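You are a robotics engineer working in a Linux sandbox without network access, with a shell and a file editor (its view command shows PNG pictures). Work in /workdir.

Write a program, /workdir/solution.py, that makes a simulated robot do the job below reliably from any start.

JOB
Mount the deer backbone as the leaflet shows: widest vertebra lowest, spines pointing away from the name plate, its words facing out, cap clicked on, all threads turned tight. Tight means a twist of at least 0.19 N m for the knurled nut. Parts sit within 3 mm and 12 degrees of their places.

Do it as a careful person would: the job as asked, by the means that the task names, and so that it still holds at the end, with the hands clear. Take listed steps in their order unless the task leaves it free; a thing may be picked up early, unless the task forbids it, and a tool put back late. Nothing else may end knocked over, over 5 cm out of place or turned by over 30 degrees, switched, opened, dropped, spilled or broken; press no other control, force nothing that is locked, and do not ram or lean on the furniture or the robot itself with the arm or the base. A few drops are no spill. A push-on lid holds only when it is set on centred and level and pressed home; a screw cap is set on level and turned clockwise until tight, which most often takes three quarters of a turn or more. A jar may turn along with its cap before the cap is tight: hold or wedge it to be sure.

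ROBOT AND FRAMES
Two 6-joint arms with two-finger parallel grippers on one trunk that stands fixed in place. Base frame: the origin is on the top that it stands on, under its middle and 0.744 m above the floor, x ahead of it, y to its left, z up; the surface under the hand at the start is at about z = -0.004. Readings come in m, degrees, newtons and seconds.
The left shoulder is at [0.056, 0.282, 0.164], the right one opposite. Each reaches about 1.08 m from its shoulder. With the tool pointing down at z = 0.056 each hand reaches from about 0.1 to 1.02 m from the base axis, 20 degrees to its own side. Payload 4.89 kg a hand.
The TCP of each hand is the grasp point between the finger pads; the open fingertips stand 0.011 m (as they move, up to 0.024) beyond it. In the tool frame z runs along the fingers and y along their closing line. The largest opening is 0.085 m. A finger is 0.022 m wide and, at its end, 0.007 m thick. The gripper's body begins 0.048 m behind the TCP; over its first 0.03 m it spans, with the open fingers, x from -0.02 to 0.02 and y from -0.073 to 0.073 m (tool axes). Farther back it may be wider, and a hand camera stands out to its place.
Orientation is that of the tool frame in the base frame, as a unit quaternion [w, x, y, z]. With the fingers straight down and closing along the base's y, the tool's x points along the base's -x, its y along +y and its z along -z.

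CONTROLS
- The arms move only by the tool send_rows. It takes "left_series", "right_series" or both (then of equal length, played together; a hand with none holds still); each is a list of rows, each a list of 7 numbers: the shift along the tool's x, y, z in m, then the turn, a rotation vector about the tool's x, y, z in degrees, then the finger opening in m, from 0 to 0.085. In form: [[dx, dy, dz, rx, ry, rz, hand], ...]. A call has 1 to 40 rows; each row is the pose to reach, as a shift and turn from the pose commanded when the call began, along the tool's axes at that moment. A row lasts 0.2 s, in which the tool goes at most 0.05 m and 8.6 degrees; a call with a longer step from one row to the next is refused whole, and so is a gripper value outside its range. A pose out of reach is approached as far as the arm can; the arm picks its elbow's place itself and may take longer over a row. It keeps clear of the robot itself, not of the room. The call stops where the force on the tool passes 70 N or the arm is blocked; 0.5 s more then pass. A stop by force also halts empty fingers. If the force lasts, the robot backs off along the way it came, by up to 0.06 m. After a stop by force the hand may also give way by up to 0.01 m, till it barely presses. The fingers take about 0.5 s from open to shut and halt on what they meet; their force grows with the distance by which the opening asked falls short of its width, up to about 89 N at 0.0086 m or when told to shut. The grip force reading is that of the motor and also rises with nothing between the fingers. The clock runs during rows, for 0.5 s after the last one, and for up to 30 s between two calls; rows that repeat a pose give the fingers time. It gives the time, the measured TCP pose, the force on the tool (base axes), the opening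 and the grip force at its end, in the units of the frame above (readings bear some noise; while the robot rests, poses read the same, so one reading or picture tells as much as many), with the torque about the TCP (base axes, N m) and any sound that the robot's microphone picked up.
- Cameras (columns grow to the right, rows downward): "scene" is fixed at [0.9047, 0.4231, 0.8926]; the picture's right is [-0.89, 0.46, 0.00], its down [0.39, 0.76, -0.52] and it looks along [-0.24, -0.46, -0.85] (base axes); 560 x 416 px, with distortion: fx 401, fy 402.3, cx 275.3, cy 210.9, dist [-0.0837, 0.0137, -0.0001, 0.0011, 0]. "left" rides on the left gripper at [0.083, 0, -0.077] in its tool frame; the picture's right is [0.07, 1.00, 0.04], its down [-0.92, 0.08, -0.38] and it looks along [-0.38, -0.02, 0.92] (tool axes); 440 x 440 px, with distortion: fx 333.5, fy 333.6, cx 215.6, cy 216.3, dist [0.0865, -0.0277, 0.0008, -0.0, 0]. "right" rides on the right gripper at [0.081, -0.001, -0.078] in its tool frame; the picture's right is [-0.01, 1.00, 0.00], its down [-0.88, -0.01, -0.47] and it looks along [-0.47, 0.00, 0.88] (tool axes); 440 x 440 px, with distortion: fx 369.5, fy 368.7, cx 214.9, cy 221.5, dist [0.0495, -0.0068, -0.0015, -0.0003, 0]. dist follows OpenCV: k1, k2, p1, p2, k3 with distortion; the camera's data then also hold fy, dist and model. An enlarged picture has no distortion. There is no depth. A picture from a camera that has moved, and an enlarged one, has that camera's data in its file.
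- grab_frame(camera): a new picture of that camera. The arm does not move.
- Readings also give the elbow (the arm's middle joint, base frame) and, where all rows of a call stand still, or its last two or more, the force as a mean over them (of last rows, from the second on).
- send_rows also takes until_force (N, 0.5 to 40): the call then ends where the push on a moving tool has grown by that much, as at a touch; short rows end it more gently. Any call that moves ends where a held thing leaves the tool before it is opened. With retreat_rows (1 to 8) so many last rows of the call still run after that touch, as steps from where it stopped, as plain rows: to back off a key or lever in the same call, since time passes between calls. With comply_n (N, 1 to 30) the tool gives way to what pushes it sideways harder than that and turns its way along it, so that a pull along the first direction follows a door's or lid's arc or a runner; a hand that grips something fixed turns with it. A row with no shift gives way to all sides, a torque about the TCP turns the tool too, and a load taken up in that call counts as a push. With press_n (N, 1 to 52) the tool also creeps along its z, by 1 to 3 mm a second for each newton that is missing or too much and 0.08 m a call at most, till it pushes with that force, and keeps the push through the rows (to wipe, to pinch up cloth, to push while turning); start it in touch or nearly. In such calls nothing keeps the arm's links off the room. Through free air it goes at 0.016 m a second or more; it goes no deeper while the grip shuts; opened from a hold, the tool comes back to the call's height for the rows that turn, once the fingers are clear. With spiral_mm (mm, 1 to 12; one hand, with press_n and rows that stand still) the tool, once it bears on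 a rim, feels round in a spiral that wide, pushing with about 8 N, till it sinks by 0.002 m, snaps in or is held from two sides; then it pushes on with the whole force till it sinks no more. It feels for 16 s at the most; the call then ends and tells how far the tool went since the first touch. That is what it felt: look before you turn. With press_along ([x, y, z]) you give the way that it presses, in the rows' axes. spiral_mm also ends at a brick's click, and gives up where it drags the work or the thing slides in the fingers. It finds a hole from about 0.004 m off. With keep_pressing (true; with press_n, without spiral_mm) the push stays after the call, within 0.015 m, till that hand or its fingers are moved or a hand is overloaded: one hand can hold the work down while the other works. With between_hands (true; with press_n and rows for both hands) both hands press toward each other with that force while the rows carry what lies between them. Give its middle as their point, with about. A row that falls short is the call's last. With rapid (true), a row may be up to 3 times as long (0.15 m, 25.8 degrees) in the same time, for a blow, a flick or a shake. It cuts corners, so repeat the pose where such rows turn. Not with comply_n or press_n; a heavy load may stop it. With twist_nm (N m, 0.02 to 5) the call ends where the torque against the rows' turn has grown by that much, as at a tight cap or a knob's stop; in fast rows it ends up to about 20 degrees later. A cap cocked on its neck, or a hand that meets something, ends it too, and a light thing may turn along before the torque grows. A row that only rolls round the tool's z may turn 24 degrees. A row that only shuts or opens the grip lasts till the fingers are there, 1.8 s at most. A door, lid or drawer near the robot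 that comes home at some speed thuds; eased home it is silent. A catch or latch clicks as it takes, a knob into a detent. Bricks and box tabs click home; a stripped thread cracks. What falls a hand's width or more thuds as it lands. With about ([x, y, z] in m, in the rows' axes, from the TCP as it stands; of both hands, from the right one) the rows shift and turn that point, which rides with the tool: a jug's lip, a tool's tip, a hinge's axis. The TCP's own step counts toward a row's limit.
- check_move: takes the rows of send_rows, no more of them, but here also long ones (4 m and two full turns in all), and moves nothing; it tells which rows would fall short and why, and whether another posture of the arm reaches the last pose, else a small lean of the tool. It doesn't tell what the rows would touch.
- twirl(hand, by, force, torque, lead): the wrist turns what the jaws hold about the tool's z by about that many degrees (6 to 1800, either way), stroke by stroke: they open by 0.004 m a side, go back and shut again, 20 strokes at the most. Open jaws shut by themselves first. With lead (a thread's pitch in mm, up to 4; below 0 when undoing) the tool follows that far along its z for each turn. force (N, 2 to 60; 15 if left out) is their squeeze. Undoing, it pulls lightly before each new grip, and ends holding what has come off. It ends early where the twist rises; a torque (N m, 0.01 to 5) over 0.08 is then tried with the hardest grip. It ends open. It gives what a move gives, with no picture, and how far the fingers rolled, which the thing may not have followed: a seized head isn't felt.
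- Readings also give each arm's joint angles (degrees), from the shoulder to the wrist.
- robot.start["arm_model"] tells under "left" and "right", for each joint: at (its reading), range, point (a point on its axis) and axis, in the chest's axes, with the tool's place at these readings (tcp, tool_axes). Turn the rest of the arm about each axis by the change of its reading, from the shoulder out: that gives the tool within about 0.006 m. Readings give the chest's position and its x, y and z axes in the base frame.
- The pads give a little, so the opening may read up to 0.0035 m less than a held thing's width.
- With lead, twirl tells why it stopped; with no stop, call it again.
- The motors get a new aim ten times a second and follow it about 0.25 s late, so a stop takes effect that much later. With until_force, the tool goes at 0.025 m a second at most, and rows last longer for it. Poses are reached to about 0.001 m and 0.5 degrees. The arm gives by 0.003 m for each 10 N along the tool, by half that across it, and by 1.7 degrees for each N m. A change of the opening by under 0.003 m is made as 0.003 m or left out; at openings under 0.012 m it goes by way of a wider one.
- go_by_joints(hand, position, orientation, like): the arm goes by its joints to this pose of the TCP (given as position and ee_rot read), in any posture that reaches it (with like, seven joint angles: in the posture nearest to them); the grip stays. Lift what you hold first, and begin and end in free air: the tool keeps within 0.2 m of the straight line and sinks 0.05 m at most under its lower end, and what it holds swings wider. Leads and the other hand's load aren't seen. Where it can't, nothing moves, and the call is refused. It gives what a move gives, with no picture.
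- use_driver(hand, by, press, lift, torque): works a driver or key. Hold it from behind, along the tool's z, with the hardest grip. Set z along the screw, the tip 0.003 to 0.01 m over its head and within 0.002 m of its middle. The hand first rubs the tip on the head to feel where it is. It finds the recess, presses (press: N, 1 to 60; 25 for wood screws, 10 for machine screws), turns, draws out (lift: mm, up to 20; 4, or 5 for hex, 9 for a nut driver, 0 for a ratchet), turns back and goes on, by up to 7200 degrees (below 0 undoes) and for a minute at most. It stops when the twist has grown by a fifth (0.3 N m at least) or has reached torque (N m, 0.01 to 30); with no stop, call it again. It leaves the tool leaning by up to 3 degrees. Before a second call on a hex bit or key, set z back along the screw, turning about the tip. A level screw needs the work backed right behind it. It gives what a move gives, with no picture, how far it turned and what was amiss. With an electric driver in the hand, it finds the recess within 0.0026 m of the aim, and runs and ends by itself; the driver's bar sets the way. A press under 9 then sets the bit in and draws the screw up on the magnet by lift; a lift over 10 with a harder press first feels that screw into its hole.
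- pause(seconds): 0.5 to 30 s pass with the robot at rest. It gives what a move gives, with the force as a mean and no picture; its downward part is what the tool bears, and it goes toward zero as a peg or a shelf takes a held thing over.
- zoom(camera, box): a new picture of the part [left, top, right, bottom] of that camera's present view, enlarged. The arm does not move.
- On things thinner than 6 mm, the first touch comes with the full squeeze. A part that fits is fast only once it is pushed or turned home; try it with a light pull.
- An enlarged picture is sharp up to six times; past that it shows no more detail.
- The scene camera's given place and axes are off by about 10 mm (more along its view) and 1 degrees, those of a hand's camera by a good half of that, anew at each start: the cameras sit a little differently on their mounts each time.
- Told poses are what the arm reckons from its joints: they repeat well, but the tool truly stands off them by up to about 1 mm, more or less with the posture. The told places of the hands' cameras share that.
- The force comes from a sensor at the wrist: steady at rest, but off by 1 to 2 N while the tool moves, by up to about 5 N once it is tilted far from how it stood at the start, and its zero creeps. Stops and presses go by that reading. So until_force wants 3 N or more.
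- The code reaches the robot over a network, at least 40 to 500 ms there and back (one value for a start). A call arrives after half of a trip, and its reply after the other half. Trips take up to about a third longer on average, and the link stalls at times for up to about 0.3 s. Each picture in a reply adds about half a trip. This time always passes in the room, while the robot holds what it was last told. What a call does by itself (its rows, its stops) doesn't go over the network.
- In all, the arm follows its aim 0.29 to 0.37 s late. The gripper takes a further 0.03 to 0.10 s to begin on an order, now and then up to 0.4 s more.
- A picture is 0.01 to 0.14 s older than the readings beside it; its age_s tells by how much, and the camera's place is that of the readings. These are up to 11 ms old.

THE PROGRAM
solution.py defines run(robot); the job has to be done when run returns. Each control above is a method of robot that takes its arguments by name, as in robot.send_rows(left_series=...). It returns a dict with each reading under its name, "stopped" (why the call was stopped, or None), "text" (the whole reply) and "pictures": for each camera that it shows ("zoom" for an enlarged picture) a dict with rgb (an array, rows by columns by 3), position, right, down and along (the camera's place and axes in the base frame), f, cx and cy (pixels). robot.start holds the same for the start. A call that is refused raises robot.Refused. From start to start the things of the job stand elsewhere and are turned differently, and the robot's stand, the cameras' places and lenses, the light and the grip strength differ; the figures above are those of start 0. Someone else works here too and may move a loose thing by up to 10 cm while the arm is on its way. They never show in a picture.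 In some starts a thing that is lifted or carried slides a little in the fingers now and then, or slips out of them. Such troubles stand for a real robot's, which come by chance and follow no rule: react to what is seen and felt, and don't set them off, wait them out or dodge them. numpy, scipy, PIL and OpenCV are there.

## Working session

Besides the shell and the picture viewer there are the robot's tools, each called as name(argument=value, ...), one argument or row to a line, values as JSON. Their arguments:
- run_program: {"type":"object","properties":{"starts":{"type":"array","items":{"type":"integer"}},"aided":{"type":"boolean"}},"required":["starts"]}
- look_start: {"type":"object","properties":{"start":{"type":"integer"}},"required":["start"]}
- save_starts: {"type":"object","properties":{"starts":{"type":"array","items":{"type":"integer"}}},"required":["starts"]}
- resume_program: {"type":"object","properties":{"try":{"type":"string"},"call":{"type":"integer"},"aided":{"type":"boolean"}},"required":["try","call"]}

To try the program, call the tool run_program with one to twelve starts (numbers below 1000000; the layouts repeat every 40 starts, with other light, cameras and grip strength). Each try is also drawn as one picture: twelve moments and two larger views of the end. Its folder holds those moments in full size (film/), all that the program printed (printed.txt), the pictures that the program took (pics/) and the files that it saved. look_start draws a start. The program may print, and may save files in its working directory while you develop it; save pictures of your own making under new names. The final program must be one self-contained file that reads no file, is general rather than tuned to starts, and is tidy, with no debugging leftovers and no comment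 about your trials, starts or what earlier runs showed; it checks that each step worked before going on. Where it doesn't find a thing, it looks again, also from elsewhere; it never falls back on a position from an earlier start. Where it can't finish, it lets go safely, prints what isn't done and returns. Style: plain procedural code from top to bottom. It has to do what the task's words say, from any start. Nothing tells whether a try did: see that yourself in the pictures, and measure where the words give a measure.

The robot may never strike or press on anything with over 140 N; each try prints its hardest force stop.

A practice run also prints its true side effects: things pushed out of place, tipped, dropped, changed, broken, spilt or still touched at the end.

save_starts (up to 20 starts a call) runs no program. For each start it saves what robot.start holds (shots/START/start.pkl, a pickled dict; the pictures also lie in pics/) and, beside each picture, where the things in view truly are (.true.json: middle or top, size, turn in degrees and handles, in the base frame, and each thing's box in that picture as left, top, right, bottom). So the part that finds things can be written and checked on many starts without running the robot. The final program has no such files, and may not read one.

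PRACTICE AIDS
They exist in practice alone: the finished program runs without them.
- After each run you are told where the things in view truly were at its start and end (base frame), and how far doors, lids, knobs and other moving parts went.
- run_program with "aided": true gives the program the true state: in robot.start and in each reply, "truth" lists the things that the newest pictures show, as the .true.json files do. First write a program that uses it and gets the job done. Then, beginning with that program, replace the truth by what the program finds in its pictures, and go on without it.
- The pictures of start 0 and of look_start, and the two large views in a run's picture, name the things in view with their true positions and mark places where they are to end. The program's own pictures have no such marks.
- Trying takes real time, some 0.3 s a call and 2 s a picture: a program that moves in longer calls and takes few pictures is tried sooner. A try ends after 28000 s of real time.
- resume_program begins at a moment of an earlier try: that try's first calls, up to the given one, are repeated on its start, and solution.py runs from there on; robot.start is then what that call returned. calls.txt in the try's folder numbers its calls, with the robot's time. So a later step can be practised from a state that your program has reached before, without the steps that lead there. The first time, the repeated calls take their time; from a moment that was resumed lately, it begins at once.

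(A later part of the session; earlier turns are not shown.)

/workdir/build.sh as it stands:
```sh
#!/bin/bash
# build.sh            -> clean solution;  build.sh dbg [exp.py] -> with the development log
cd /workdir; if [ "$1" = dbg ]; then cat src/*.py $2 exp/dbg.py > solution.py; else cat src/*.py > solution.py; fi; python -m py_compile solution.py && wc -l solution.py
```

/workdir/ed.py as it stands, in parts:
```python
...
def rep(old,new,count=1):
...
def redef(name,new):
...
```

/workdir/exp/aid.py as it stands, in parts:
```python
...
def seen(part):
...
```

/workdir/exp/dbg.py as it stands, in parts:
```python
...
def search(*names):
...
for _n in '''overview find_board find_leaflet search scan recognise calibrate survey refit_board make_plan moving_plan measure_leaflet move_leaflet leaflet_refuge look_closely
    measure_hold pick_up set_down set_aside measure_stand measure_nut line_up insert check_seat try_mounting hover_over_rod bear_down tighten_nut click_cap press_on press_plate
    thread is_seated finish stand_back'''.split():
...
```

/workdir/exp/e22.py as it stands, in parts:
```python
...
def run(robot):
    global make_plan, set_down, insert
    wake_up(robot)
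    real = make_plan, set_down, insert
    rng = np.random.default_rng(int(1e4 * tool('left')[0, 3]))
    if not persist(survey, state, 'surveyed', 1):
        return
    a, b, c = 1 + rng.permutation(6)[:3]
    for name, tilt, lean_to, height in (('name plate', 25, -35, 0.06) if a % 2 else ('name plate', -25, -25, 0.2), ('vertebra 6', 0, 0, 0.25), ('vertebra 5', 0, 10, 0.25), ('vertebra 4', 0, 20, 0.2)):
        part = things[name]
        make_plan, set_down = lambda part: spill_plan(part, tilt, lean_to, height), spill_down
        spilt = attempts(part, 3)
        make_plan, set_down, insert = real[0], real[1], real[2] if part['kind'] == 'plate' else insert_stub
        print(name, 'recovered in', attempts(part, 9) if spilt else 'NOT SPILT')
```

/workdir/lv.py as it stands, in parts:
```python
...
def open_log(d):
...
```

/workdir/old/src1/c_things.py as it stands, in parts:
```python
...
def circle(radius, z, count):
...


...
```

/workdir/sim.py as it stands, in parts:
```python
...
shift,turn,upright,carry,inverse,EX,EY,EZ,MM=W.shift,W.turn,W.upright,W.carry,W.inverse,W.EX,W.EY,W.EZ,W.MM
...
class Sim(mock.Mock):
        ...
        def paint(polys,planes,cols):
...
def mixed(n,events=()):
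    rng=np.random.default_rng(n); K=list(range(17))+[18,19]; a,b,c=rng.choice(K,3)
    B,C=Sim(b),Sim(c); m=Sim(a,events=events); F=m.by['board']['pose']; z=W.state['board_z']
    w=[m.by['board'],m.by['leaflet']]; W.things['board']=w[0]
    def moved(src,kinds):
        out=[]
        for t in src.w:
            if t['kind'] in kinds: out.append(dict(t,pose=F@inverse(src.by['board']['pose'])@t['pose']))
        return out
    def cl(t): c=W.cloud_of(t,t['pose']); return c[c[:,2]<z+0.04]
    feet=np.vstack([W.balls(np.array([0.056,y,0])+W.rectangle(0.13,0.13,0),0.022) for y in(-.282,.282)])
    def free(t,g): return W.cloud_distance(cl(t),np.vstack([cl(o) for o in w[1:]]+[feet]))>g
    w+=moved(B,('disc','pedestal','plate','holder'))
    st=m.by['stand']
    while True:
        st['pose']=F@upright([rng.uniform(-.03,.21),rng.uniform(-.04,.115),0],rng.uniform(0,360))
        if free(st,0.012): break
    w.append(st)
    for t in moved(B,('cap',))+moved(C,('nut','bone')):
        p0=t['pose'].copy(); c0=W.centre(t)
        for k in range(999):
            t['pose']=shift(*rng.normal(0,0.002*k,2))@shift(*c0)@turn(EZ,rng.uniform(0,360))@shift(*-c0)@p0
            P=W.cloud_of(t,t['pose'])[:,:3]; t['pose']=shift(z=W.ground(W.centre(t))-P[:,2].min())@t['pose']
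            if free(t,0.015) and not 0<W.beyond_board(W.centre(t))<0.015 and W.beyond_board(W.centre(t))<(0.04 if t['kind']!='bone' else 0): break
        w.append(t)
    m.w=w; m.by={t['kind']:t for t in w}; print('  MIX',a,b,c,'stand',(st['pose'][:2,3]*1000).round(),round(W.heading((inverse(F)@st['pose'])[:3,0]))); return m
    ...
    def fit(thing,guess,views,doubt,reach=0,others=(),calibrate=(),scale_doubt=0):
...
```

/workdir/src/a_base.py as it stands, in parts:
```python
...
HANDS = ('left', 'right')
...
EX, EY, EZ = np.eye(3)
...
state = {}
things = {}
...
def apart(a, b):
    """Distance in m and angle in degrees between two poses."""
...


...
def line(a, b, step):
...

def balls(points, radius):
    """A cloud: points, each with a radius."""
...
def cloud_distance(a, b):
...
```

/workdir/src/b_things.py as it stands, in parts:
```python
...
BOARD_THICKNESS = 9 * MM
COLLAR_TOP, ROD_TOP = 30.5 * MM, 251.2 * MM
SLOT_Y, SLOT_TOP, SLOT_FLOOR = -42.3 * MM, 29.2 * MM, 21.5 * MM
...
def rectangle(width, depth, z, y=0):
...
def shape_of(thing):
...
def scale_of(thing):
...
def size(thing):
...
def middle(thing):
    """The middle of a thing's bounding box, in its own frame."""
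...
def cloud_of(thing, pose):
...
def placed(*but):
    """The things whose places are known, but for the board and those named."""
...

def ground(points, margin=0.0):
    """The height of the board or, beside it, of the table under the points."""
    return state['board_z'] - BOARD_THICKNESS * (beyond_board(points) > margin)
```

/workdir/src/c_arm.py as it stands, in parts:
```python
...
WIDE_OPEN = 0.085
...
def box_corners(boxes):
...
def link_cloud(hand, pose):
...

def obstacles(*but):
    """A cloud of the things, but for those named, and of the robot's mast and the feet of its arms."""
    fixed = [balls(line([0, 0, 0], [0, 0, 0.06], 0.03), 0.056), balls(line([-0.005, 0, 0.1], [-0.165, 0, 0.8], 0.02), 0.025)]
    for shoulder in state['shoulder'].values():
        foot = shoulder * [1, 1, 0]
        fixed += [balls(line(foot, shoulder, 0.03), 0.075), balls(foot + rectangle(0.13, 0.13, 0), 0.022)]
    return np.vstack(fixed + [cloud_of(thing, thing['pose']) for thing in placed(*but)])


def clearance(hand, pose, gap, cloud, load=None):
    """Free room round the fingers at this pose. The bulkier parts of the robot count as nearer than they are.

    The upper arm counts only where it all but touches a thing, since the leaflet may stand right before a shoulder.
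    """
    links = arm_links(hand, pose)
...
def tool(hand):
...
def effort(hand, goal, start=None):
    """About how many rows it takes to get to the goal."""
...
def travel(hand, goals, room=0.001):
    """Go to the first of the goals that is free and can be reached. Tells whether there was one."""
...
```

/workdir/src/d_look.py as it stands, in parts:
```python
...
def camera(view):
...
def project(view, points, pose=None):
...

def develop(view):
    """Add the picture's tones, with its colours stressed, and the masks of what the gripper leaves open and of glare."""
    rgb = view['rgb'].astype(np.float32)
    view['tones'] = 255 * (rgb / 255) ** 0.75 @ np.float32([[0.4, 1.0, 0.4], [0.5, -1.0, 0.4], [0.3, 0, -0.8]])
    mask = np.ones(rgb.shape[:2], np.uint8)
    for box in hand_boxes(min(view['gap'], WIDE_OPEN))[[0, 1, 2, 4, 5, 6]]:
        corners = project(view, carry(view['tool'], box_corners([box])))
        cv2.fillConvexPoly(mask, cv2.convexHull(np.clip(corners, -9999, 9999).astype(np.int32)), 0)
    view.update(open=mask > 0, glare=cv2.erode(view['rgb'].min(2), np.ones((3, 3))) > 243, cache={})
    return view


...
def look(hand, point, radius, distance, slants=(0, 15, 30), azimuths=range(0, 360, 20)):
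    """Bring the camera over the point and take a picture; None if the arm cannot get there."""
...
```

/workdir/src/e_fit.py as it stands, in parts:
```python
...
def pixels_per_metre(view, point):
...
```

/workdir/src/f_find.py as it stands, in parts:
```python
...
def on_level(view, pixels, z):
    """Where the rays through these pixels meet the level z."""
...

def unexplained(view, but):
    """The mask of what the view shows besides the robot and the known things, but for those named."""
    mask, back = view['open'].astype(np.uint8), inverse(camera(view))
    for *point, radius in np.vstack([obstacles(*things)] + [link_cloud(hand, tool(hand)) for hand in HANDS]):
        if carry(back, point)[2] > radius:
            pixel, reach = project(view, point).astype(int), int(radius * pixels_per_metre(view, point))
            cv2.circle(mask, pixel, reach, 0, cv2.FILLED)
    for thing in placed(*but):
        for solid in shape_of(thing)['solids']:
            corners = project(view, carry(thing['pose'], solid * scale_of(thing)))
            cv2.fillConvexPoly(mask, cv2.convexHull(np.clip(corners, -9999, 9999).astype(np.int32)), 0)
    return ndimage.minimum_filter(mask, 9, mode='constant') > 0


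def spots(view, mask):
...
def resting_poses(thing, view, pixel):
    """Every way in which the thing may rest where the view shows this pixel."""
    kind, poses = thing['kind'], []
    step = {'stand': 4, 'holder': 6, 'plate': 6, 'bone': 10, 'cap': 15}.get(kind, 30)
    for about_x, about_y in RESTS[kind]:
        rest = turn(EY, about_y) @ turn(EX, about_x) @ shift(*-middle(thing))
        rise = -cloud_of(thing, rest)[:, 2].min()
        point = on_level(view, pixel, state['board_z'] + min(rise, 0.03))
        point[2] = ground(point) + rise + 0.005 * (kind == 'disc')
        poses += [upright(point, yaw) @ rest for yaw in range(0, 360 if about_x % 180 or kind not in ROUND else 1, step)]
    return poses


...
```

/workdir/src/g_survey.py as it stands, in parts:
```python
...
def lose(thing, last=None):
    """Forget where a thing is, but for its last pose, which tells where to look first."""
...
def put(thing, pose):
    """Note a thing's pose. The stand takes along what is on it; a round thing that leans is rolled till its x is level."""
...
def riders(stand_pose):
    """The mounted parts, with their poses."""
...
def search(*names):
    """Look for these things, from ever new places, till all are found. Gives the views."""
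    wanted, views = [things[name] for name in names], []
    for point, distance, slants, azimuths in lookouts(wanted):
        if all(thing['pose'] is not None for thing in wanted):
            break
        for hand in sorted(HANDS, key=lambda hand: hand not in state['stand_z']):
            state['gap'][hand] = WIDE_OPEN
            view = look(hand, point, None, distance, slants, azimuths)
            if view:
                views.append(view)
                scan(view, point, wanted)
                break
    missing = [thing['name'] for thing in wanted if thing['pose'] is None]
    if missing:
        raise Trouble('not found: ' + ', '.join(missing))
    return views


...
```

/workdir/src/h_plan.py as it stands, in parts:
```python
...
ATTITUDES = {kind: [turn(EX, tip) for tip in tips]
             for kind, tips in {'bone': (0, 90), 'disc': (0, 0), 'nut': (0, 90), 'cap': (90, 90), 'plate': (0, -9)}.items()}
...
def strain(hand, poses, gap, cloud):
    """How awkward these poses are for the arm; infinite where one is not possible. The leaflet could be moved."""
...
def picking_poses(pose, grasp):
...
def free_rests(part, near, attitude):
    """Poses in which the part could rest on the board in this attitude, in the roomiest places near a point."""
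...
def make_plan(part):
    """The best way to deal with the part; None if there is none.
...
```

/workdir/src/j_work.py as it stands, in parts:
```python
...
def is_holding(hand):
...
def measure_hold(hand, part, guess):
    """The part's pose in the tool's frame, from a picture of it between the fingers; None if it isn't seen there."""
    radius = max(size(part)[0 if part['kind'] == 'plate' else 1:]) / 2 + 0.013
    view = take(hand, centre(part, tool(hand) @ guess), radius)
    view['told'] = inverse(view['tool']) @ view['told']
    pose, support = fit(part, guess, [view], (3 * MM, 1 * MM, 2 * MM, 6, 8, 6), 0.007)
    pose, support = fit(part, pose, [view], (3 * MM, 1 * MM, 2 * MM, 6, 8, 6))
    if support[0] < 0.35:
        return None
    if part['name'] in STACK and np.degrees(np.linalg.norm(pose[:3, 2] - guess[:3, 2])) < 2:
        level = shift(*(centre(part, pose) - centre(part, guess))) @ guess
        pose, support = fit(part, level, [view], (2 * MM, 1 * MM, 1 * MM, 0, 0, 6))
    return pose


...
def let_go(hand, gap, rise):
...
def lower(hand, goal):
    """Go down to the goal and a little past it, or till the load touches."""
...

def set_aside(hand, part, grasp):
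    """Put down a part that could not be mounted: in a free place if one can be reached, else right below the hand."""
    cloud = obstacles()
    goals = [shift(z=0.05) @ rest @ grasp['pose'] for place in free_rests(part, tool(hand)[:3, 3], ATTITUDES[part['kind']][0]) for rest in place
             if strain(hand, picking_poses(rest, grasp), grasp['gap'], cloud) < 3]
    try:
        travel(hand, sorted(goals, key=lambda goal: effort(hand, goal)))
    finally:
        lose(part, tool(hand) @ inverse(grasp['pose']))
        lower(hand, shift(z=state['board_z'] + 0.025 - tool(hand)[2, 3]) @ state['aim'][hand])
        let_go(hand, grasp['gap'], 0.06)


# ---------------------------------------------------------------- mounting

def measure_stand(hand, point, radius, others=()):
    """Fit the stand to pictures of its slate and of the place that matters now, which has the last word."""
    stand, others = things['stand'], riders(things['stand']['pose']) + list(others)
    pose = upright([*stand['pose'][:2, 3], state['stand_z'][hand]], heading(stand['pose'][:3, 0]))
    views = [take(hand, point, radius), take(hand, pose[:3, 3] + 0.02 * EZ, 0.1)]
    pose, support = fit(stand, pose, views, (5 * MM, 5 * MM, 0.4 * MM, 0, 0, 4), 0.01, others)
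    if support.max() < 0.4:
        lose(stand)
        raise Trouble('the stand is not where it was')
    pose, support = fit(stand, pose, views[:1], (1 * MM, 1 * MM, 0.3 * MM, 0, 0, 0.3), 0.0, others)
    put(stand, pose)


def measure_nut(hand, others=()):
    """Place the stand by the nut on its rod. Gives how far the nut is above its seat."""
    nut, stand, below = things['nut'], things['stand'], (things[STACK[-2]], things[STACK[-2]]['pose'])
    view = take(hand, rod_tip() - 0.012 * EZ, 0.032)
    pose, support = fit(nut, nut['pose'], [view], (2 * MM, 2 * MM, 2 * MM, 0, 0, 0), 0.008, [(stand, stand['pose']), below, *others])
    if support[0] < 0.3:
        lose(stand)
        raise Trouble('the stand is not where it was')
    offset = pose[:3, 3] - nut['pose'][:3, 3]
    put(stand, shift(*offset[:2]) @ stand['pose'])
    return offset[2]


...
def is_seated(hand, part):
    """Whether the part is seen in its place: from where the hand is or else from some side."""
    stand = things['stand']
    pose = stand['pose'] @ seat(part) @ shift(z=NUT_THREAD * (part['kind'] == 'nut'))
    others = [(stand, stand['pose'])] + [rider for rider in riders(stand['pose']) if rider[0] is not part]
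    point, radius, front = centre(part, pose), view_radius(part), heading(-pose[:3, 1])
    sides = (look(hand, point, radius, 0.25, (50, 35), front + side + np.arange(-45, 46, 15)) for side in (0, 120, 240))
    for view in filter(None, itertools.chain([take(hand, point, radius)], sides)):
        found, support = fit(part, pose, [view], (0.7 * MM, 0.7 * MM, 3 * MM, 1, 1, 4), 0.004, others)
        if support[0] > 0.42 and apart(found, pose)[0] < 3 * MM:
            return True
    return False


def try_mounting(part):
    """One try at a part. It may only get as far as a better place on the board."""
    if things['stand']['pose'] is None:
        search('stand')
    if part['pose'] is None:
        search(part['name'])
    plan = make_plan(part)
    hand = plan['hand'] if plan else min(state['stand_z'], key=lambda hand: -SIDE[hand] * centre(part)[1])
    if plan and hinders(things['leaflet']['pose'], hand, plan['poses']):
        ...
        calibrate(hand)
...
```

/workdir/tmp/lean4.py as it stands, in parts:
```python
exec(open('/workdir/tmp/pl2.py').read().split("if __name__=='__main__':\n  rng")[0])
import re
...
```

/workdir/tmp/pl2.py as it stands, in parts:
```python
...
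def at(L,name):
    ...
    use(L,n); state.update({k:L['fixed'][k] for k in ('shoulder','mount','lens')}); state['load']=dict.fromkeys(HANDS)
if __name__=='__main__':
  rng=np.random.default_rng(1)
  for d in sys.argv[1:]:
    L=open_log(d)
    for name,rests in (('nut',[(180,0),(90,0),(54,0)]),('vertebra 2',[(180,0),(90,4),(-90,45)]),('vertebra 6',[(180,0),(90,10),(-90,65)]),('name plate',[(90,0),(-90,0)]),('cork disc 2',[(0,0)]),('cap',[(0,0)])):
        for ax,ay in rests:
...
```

View /workdir/tmp/m.png

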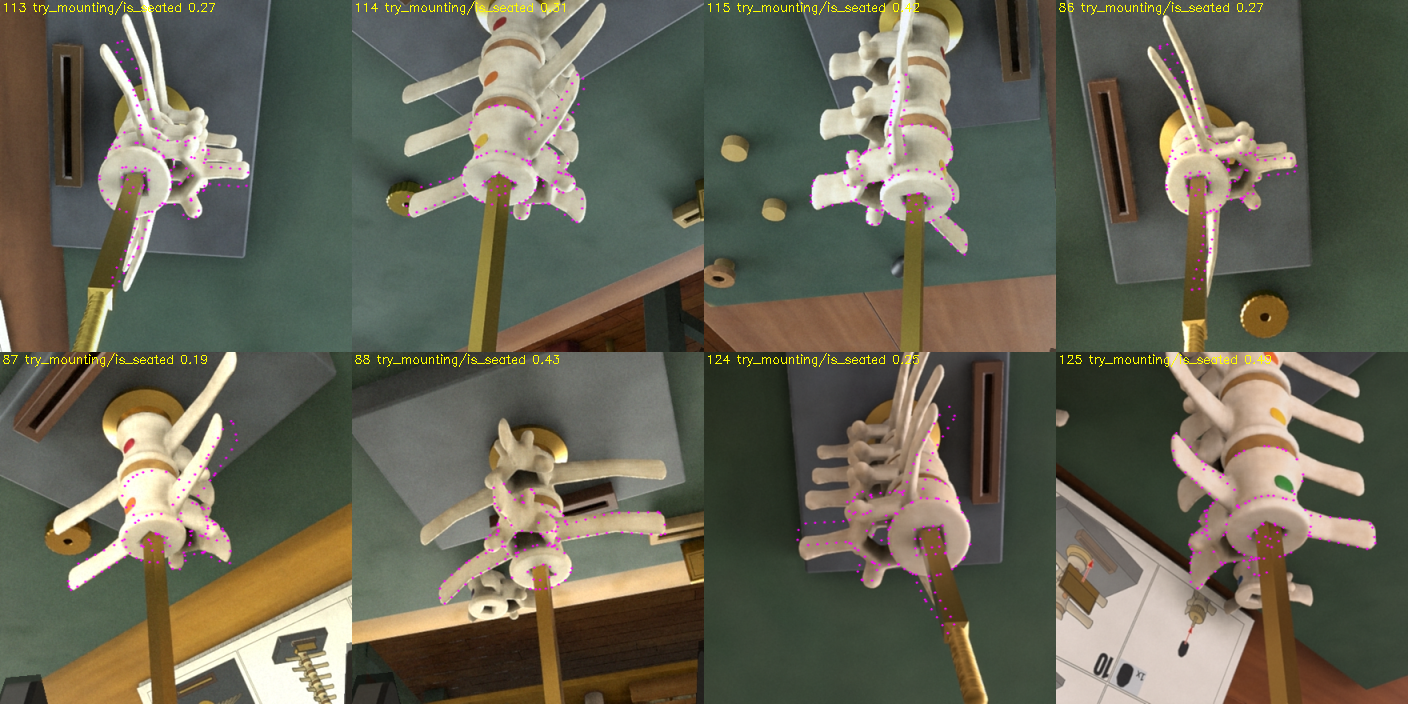

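```bash
cd /workdir && PYTHONPATH=. python3 - <<'EOF'
from ed import *
rep('''    """Whether the part is seen in its place: from where the hand is or else from some side."""''',
    '''    """Whether the part is seen in its place, within its play: from where the hand is or else from some side."""''')
rep("""        found, support = fit(part, pose, [view], (0.7 * MM, 0.7 * MM, 3 * MM, 1, 1, 4), 0.004, others)
        if support[0] > 0.42 and apart(found, pose)[0] < 3 * MM:
            return True
""","""        for yaw in (0, 4, -4, 8, -8):
            found, support = fit(part, pose @ turn(EZ, yaw), [view], (0.7 * MM, 0.7 * MM, 3 * MM, 1, 1, 4), 0.004, others)
            if support[0] > 0.42 and apart(found, pose)[0] < 3 * MM:
                return True
""")
rep("""    if support.max() < 0.4:
        lose(stand)""","""    if support.max() < 0.25:
        lose(stand)""")
rep("""    if support[0] < 0.3:
        lose(stand)""","""    if support[0] < 0.22:
        lose(stand)""")
rep("""    if support[0] < 0.35:
        return None""","""    if support[0] < 0.3:
        return None""")
redef('obstacles','''def obstacles(*but):
    """A cloud of the things, but for those named, and of the robot's mast and the feet of its arms.

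    A stand that has to be found anew still counts where it was last seen.
    """
    clouds = [balls(line([0, 0, 0], [0, 0, 0.06], 0.03), 0.056), balls(line([-0.005, 0, 0.1], [-0.165, 0, 0.8], 0.02), 0.025)]
    for shoulder in state['shoulder'].values():
        foot = shoulder * [1, 1, 0]
        clouds += [balls(line(foot, shoulder, 0.03), 0.075), balls(foot + rectangle(0.13, 0.13, 0), 0.022)]
    stand, places = things['stand'], [(thing, thing['pose']) for thing in placed(*but)]
    if stand['pose'] is None and 'last' in stand and 'stand' not in but:
        places += [(stand, stand['last'])] + riders(stand['last'])
    return np.vstack(clouds + [cloud_of(thing, pose) for thing, pose in places])
''')
rep("""        for hand in sorted(HANDS, key=lambda hand: hand not in state['stand_z']):
            state['gap'][hand] = WIDE_OPEN
            view = look(hand, point, None, distance, slants, azimuths)""","""        for hand in sorted(HANDS, key=lambda hand: (state['load'][hand] is None, hand not in state['stand_z'])):
            if state['load'][hand] is None:
                state['gap'][hand] = WIDE_OPEN
            view = look(hand, point, None, distance, slants, azimuths)""")
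redef('set_aside','''def set_aside(hand, part, grasp):
    """Put down a part that could not be mounted: in a free place if one can be reached, else right below the hand."""
    try:
        search('stand')
        cloud, places = obstacles(), free_rests(part, tool(hand)[:3, 3], ATTITUDES[part['kind']][0])
        goals = [shift(z=0.05) @ rest @ grasp['pose'] for rests in places for rest in rests
                 if strain(hand, picking_poses(rest, grasp), grasp['gap'], cloud) < 3]
        travel(hand, sorted(goals, key=lambda goal: effort(hand, goal)))
    finally:
        lose(part, tool(hand) @ inverse(grasp['pose']))
        if is_holding(hand):
            lower(hand, shift(z=state['board_z'] + 0.025 - tool(hand)[2, 3]) @ state['aim'][hand])
        let_go(hand, grasp['gap'], 0.06)
''')
rep("""    if things['stand']['pose'] is None:
        search('stand')
    if part['pose'] is None:
        search(part['name'])
""","""    search('stand')
    search(part['name'])
""")
rep("""    if things['stand']['pose'] is None:
        search('stand')
""","""    search('stand')
""")
rep("COLLAR_TOP, ROD_TOP = 30.5 * MM, 251.2 * MM","SLATE_TOP, COLLAR_TOP, ROD_TOP = 20.2 * MM, 30.5 * MM, 251.2 * MM")
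redef('beyond_board','''def beyond(name, points):
    """How far outside the outline of the board or of the stand's slate the points lie; below zero within it."""
    thing = things[name]
    return (np.abs(carry(inverse(thing['pose']), points)[..., :2]) - size(thing)[:2] / 2).max(-1)
''')
redef('ground','''def ground(points, margin=0.0):
    """The height of what lies under the points: the stand's slate, the board or the table."""
    on_slate = things['stand']['pose'] is not None and beyond('stand', points) < min(margin, MM)
    return state['board_z'] + np.where(on_slate, SLATE_TOP * state['scale'], -BOARD_THICKNESS * (beyond('board', points) > margin))
''')
EOF
grep -l "beyond_board" src/*.py sim.py tmp/*.py mock.py exp/*.py | xargs sed -i "s/beyond_board(/beyond('board', /g"; grep -n "beyond(" src/*.py | cut -c1-150; cat exp/dbg.py | head -130
```

```text
src/b_things.py:184:def beyond(name, points):
src/b_things.py:192:    on_slate = things['stand']['pose'] is not None and beyond('stand', points) < min(margin, MM)
src/b_things.py:193:    return state['board_z'] + np.where(on_slate, SLATE_TOP * state['scale'], -BOARD_THICKNESS * (beyond('board', points) > margin)
src/f_find.py:101:    beyond = np.maximum(beyond('board', on_level(view, pixels, state['board_z'])) + 0.01, 0)
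src/i_leaflet.py:14:    return min(beyond('board', foot).min(), cloud_distance(balls(np.vstack([foot, rim]), 0.0), cloud))
src/j_work.py:28:    if beyond('board', point) > -0.02:


# ---------------------------------------------------------------- development log
import pickle, time, traceback
np.set_printoptions(precision=2, suppress=True, linewidth=200)
DBG = {'views': [], 'lines': [], 't': 0.0, 'truth': None, 'depth': 0, 'stack': [], 'calls': 0, 'fits': []}


def say(*a):
    DBG['lines'].append(f"{DBG['t']:7.1f} c{DBG['calls']:<4d}" + '  ' * DBG['depth'] + ' '.join(map(str, a)))
    with open('log.txt', 'a') as f:
        f.write(DBG['lines'][-1] + '\n')


def brief(x):
    if isinstance(x, np.ndarray) and x.shape == (4, 4):
        return f'<{x[0,3]*1000:.1f} {x[1,3]*1000:.1f} {x[2,3]*1000:.1f} y{heading(x[:3,0]):.1f} l{lean(x[:3,2]):.1f}>'
    if isinstance(x, dict):
        if 'rgb' in x: return f"view{x.get('n')}"
        if 'kind' in x: return x.get('name') or f"{x['kind']}{x['rank']}"
        return '{' + ' '.join(f'{k}={brief(v)}' for k, v in x.items() if k != 'poses') + '}'
    if isinstance(x, (list, tuple)): return '[' + ' '.join(brief(v) for v in x[:4]) + (' ..]' if len(x) > 4 else ']')
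    if isinstance(x, (float, np.floating)): return f'{x:.4f}'
    if isinstance(x, np.ndarray): return str(x.round(4).tolist()) if x.size < 20 else f'array{x.shape}'
    return str(x)


def lean_things():
    return {n: {**{k: v for k, v in t.items() if k != 'grasps'}, 'failed': list(t.get('failed', []))} for n, t in things.items()}


_call = call
def call(name, **a):
    DBG['calls'] += 1
    r = _call(name, **a)
    if r.get('truth') and r.get('pictures'): DBG['truth'] = r['truth']
    DBG['t'] = r.get('t', DBG['t'])
    if name == 'send_rows':
        h = 'left' if 'left_series' in a else 'right'
        say('.', h[0], len(a[h + '_series']), {k: v for k, v in a.items() if 'series' not in k} or '', brief(tool(h)), f"g{state['gap'][h]*1000:.1f}/{opening(h)*1000:.1f}",
            'G', r[h + '_grip_force'], 'F', r[h + '_wrist_force'], 'Q', r[h + '_ft_torque'][2], r.get('heard') or '', (r['stopped'] or '')[:70],
            {k: v for k, v in r.items() if not k.startswith(('left_', 'right_', 'chest', 'stopped')) and 'joints allow' not in k and k not in ('t', 'text', 'pictures', 'truth', 'heard')} or '')
    return r


_take = take
def take(*a, **k):
    v = _take(*a, **k)
    v['n'] = len(DBG['views'])
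    keep = {key: v[key] for key in ('hand', 'f', 'told', 'centre', 'tool', 'gap', 'n')}
    keep.update(png=cv2.imencode('.png', v['rgb'])[1], tag='/'.join(DBG['stack'][-2:]), truth=DBG['truth'], t=DBG['t'], scale=state['scale'],
                correction=dict(state['correction']), board_z=state['board_z'], stand_z=dict(state['stand_z']),
                things=lean_things())
    DBG['views'].append(keep)
    return v


_fit = fit
def fit(thing, guess, views, doubt, reach=0.0, others=(), *a, **k):
    r = _fit(thing, guess, views, doubt, reach, others, *a, **k)
    if not {'recognise', 'find_leaflet'} & set(DBG['stack']):
        say('fit', brief(thing), [v['n'] for v in views], brief(guess), '->', brief(r[0]), r[1].round(2))
        DBG['fits'].append(dict(thing={'kind': thing['kind'], 'rank': thing['rank']}, guess=guess, pose=r[0], support=r[1], views=[v['n'] for v in views], by=DBG['stack'][-1],
                                doubt=doubt, reach=reach, others=[({'kind': t['kind'], 'rank': t['rank']}, p) for t, p in others]))
    return r


_search = search
def search(*names):
    if DBG.get(names, 0) >= 2: raise Trouble('given up')
    try:
        return _search(*names)
    except Trouble as e:
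        DBG[names] = DBG.get(names, 0) + ('not found' in str(e))
        raise


_go = go
def go(hand, goal, *a):
    DBG['go'] = (hand, goal, *a)
    return _go(hand, goal, *a)


def traced(name):
    inner = globals()[name]
    def outer(*a, **k):
        say(name, *map(brief, a)); DBG['depth'] += 1; DBG['stack'].append(name); cpu = time.process_time()
        try:
            r = inner(*a, **k)
            say('=', name, brief(r), f'cpu {time.process_time() - cpu:.1f}')
            return r
        except Trouble as e:
            say('TROUBLE', e)
            if not hasattr(e, 'kept') and any(w in str(e) for w in ('free way', 'no hand', 'cannot get', 'no room')):
                e.kept = True
                pickle.dump((DBG.get('go'), {k: v for k, v in state.items() if k not in ('robot', 'lens')}, lean_things()), open(f"noway{DBG['calls']}.pkl", 'wb'))
            raise
        finally:
            DBG['depth'] -= 1; DBG['stack'].pop()
    globals()[name] = outer


for _n in '''overview find_board find_leaflet search scan recognise calibrate survey refit_board make_plan moving_plan measure_leaflet move_leaflet leaflet_refuge look_closely
    measure_hold pick_up set_down set_aside measure_stand measure_nut line_up insert check_seat try_mounting hover_over_rod bear_down tighten_nut click_cap press_on press_plate
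    thread is_seated finish stand_back'''.split():
    if _n in globals(): traced(_n)

_run = run
def run(robot):
    open('log.txt', 'w').close()
    try:
        _run(robot)
    except Exception:
        print('\n'.join(l for l in traceback.format_exc().split('\n') if l.strip(' ~^') and 'outer' not in l and 'inner' not in l)[-700:])
    finally:
        fixed = {k: state[k] for k in ('shoulder', 'mount')}
        fixed['lens'] = {h: {k: (np.zeros_like(x) if k == 'rgb' else x) for k, x in p.items() if k in ('rgb', 'f', 'cx', 'cy', 'dist')} for h, p in state['lens'].items()}
        pickle.dump(dict({k: DBG[k] for k in ('views', 'fits')}, fixed=fixed, things=lean_things()), open('log.pkl', 'wb'))
        print('t', DBG['t'], 'calls', DBG['calls'], 'views', len(DBG['views']), 'cpu', round(time.process_time()))
```

```bash
cd /workdir && cat res.py; ls exp; tail -n 40 exp/$(ls exp | grep '^e[0-9]' | sort | tail -2 | head -1)
```

```text
# res.py RUN_START CALL [extra.py] : build a dbg solution that goes on from that call with the logged state
import sys,pickle,base64,re,os,zlib,numpy as np
run,s=sys.argv[1].split('_'); c=int(sys.argv[2]); d=f'/workdir/runs/{run}_start{s}'
L=pickle.load(open(d+'/log.pkl','rb'))
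t=max(float(l.split()[0]) for l in open(d+'/log.txt') if re.match(r'\s*[\d.]+ c\d+',l) and int(re.match(r'\s*[\d.]+ c(\d+)',l).group(1))<=c)
later=[v for v in L['views'] if v['t']>t]
v=later[0] if later else L['views'][-1]
if 'fixed' in L: fixed=L['fixed']
else:
    exec(open('/workdir/dev.py').read()); wake_up(mock.Mock(int(s)))
    fixed={k:state[k] for k in ('shoulder','mount')}; fixed['lens']={h:{k:(np.zeros_like(x) if k=='rgb' else x) for k,x in p.items() if k in ('rgb','f','cx','cy','dist')} for h,p in state['lens'].items()}
blob=dict(things=v['things'],state=dict(fixed,**{k:v[k] for k in ('scale','correction','board_z','stand_z')}))
print({n:(t['mounted'],t.get('tight'),t['pose'] is not None) for n,t in v['things'].items()})
open('/workdir/exp/_resume.py','w').write(f'''

import base64, pickle, zlib
def wake_up(robot):
    blob = pickle.loads(zlib.decompress(base64.b64decode({base64.b64encode(zlib.compress(pickle.dumps(blob)))!r})))
    state.clear(); things.clear(); things.update(blob['things']); state.update(blob['state'])
    state.update(robot=robot, load=dict.fromkeys(HANDS), read={{k: v for k, v in robot.pause(seconds=0.5).items() if k.startswith(HANDS)}})
    state['aim'] = {{hand: tool(hand) for hand in HANDS}}
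    state['gap'] = {{hand: min(WIDE_OPEN, opening(hand)) for hand in HANDS}}
def survey(): pass
'''+(open(sys.argv[3]).read() if len(sys.argv)>3 else ''))
os.system('/workdir/build.sh dbg exp/_resume.py')
_resume.py
aid.py
dbg.py
e1.py
e10.py
e17.py
e19.py
e2.py
e21.py
e22.py
e3.py
e4.py
e5.py
e6.py
e7.py
e8.py
e9.py
lib0.py
why.py
def rows_to(hand, poses):
    back = inverse(state['aim'][hand])
    return [[*map(float, (back @ p)[:3, 3]), *map(float, turn_vector(back @ p)), float(state['gap'][hand])] for p in poses]
def leaf():
    c = [t for t in state['truth'] if 'leaflet' in t['name']]
    return c and (c[0]['centre'], c[0]['yaw'], c[0]['tilt'])
def run(robot):
    if 'arm_model' not in robot.start: robot.start['arm_model'] = {h: {'point': [[0.06, 0.42 * SIDE[h], 0]]} for h in HANDS}
    if 'left_position' not in robot.start: robot.start.update(robot.pause(seconds=0.5))
    robot.start['pictures'] = {}
    wake_up(robot); h = 'left'; state['gap'][h] = 0.009
    goal = rolled_pose(h, np.array([0.41, 0.09, 0.28]), unit(np.array([0.97, -0.26, 0])), 0)
    mid = tool(h).copy(); mid[2, 3] = 0.28
    slide(h, mid)
    r = robot.check_move(left_series=rows_to(h, between(h, mid, goal))); print(r)
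    far = rolled_pose(h, np.array([1.0, 0.0, 0.28]), -EZ, 100)
    r = robot.check_move(left_series=rows_to(h, between(h, mid, far))); print(r)
    L = upright([0.193, -0.017, -0.005], 95) @ shift(y=-0.0965); state['clouds']['leaflet'] = carry(L, leaflet_cloud())
    state['clouds']['stand'] = line([0.428, 0.086, 0], [0.428, 0.086, 0.26], 0.01)
    keep(look(h, carry(L, [0.2, 0.09, 0.1]), None, 0.42, 45, [70, 60, 50], -22), 'leaf'); print(leaf())
    keep(look(h, carry(L, [0.1, 0.1, 0.2]), None, 0.35, 0, [180, 160, 140], 20), 'leaf'); print(leaf())
    slide(h, mid)
    for p in between(h, mid, goal)[8::2]:
        r = slide(h, p); print(tool(h)[:3, 3], r['left_joint angles'], r['stopped'], (link_distance(state['clouds']['leaflet'], arm_links(h, tool(h), False)).min(1)).round(3))
        if r['stopped']: break
    robot.grab_frame(camera='scene')
```

```bash
cd /workdir && PYTHONPATH=. python3 - <<'EOF'
from ed import *
rep("""    beyond = np.maximum(beyond('board', on_level(view, pixels, state['board_z'])) + 0.01, 0)
    order = np.argsort(-corners[peaks] / (1 + beyond / 0.03))
    return pixels[order][beyond[order] < 0.14]""","""    astray = np.maximum(beyond('board', on_level(view, pixels, state['board_z'])) + 0.01, 0)
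    order = np.argsort(-corners[peaks] / (1 + astray / 0.03))
    return pixels[order][astray[order] < 0.14]""")
rep("""def develop(view):""",'''def paint(mask, view, points, value):
    """Set the mask to this value where the view shows the hull of the points."""
    cv2.fillConvexPoly(mask, cv2.convexHull(np.clip(project(view, points), -9999, 9999).astype(np.int32)), value)


def develop(view):''')
rep("""        corners = project(view, carry(view['tool'], box_corners([box])))
        cv2.fillConvexPoly(mask, cv2.convexHull(np.clip(corners, -9999, 9999).astype(np.int32)), 0)
""","""        paint(mask, view, carry(view['tool'], box_corners([box])), 0)
""")
redef('unexplained','''def unexplained(view, but):
    """The mask of what the view shows besides the robot and the known things, but for those named and the slate's top."""
    mask, back, stand = np.ones(view['open'].shape, np.uint8), inverse(camera(view)), things['stand']
    for thing in sorted(placed(*but), key=lambda thing: thing is not stand):
        for number, solid in enumerate(shape_of(thing)['solids']):
            paint(mask, view, carry(thing['pose'], solid * scale_of(thing)), 0)
            if thing is stand and number == 0:
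                paint(mask, view, carry(stand['pose'], rectangle(*size(stand)[:2] - 6 * MM, SLATE_TOP)), 1)
    for *point, radius in np.vstack([obstacles(*things)] + [link_cloud(hand, tool(hand)) for hand in HANDS]):
        if carry(back, point)[2] > radius:
            pixel, reach = project(view, point).astype(int), int(radius * pixels_per_metre(view, point))
            cv2.circle(mask, pixel, reach, 0, cv2.FILLED)
    return ndimage.minimum_filter(mask * view['open'], 9, mode='constant') > 0
''')
rep("""        point[2] = ground(point) + rise + 0.005 * (kind == 'disc')
""","""        floor = ground(point) + 0.005 * (kind == 'disc')
        point = np.r_[on_level(view, pixel, floor + min(rise, 0.03))[:2], floor + rise]
""")
EOF
cat > tmp/pl6.py <<'EOF'
exec(open('/workdir/tmp/pl2.py').read().split("if __name__=='__main__':\n  rng")[0])
rng=np.random.default_rng(1)
for d in sys.argv[1:]:
    L=open_log(d)
    for name,rests in (('cork disc 1',[(0,0)]),('cork disc 5',[(0,0)]),('nut',[(0,0),(180,0)]),('cap',[(90,0)]),('vertebra 5',[(0,0),(90,8)]),('name plate',[(90,0),(-90,0)])):
        for ax,ay in rests:
            out=[]; t0=time.process_time()
            for k in range(5):
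                at(L,name); part=things[name]; cloud=obstacles(name); cloud=cloud[cloud[:,2]>state['board_z']+0.023]
                while True:
                    p=carry(things['stand']['pose'],[rng.uniform(-.065,.065),rng.uniform(-.048,.048),SLATE_TOP*state['scale']])
                    rest=turn(EZ,rng.uniform(0,360))@turn(EY,ay)@turn(EX,ax)@shift(*-middle(part)); rest=shift(*p)@shift(z=-cloud_of(part,rest)[:,2].min())@rest
                    if cloud_distance(cloud_of(part,rest),cloud)>0.004: break
                put(part,rest); pl=make_plan(part)
                out.append('NONE' if pl is None else f"{'move' if 'rest' in pl else ''}{pl['cost']:.0f}")
            print(d,name,ax,out,f'{time.process_time()-t0:.0f}s',flush=True)
EOF
export OMP_NUM_THREADS=1; (timeout 550 python3 tmp/pl6.py 027_122 > tmp/a.txt 2>&1 & timeout 550 python3 tmp/pl6.py 027_121 > tmp/b.txt 2>&1; wait); cat tmp/a.txt tmp/b.txt
```

```text
027_122 cork disc 1 0 ['NONE', '3', 'NONE', '3', 'NONE'] 16s
027_122 cork disc 5 0 ['NONE', 'NONE', 'NONE', 'NONE', 'NONE'] 38s
027_122 nut 0 ['move8', 'move8', 'move9', 'NONE', 'move8'] 175s
027_122 nut 180 ['move10', 'move10', 'move11', 'move10', 'move14'] 16s
027_122 cap 90 ['NONE', 'NONE', 'NONE', 'NONE', 'NONE'] 40s
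027_122 vertebra 5 0 ['move10', 'move6', 'move6', 'move9', 'move8'] 26s
027_122 vertebra 5 90 ['move14', 'move13', 'NONE', 'move10', 'move17'] 8s
027_122 name plate 90 ['move16', 'move15', 'move14', 'NONE', 'NONE'] 3s
027_122 name plate -90 ['14', 'NONE', 'move11', 'NONE', 'NONE'] 4s
027_121 cork disc 1 0 ['NONE', '3', 'NONE', '3', 'NONE'] 16s
027_121 cork disc 5 0 ['NONE', 'NONE', 'NONE', 'NONE', 'NONE'] 37s
027_121 nut 0 ['move11', 'move8', 'move8', 'NONE', 'move8'] 172s
027_121 nut 180 ['move11', 'move17', 'move10', 'move18', 'move15'] 18s
027_121 cap 90 ['NONE', 'NONE', 'NONE', 'move10', 'NONE'] 37s
027_121 vertebra 5 0 ['move6', 'move10', 'move9', 'NONE', 'move10'] 37s
027_121 vertebra 5 90 ['move13', 'NONE', 'move20', 'move9', 'NONE'] 9s
027_121 name plate 90 ['NONE', 'NONE', 'NONE', 'move16', 'NONE'] 5s
027_121 name plate -90 ['move13', 'NONE', '7', 'NONE', 'move17'] 6s
```

```bash
cd /workdir && ls && wc -l src/*.py && cat build.sh all.sh && ps aux | grep python | head
```

```text
__pycache__
all.sh
build.sh
dev.py
ds.py
ed.py
exp
lg.sh
lv.py
mock.py
mont.py
mx.sh
old
opt.py
pics
res.py
runs
shots
sim.py
solution.py
src
start0
tmp
tq.sh
   103 src/a_base.py
   195 src/b_things.py
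   384 src/c_arm.py
    87 src/d_look.py
   177 src/e_fit.py
   251 src/f_find.py
   229 src/g_survey.py
   212 src/h_plan.py
    92 src/i_leaflet.py
   439 src/j_work.py
  2169 total
#!/bin/bash
# build.sh            -> clean solution;  build.sh dbg [exp.py] -> with the development log
cd /workdir; if [ "$1" = dbg ]; then cat src/*.py $2 exp/dbg.py > solution.py; else cat src/*.py > solution.py; fi; python -m py_compile solution.py && wc -l solution.py
#!/bin/bash
# all.sh starts... : oracle mock on two cores
cd /workdir; export OMP_NUM_THREADS=1
printf '%s\n' "$@" | xargs -P2 -I{} sh -c 'OR=${OR-1} python sim.py {} > tmp/out{}.txt 2>&1'
for s in "$@"; do grep -v '^t ' tmp/out$s.txt | grep -v 'Not mounted: \[\]' | uniq -c | cut -c1-170; done
agent    31969  0.0  0.0   4320  2688 ?        S    09:01   0:00 grep python
```

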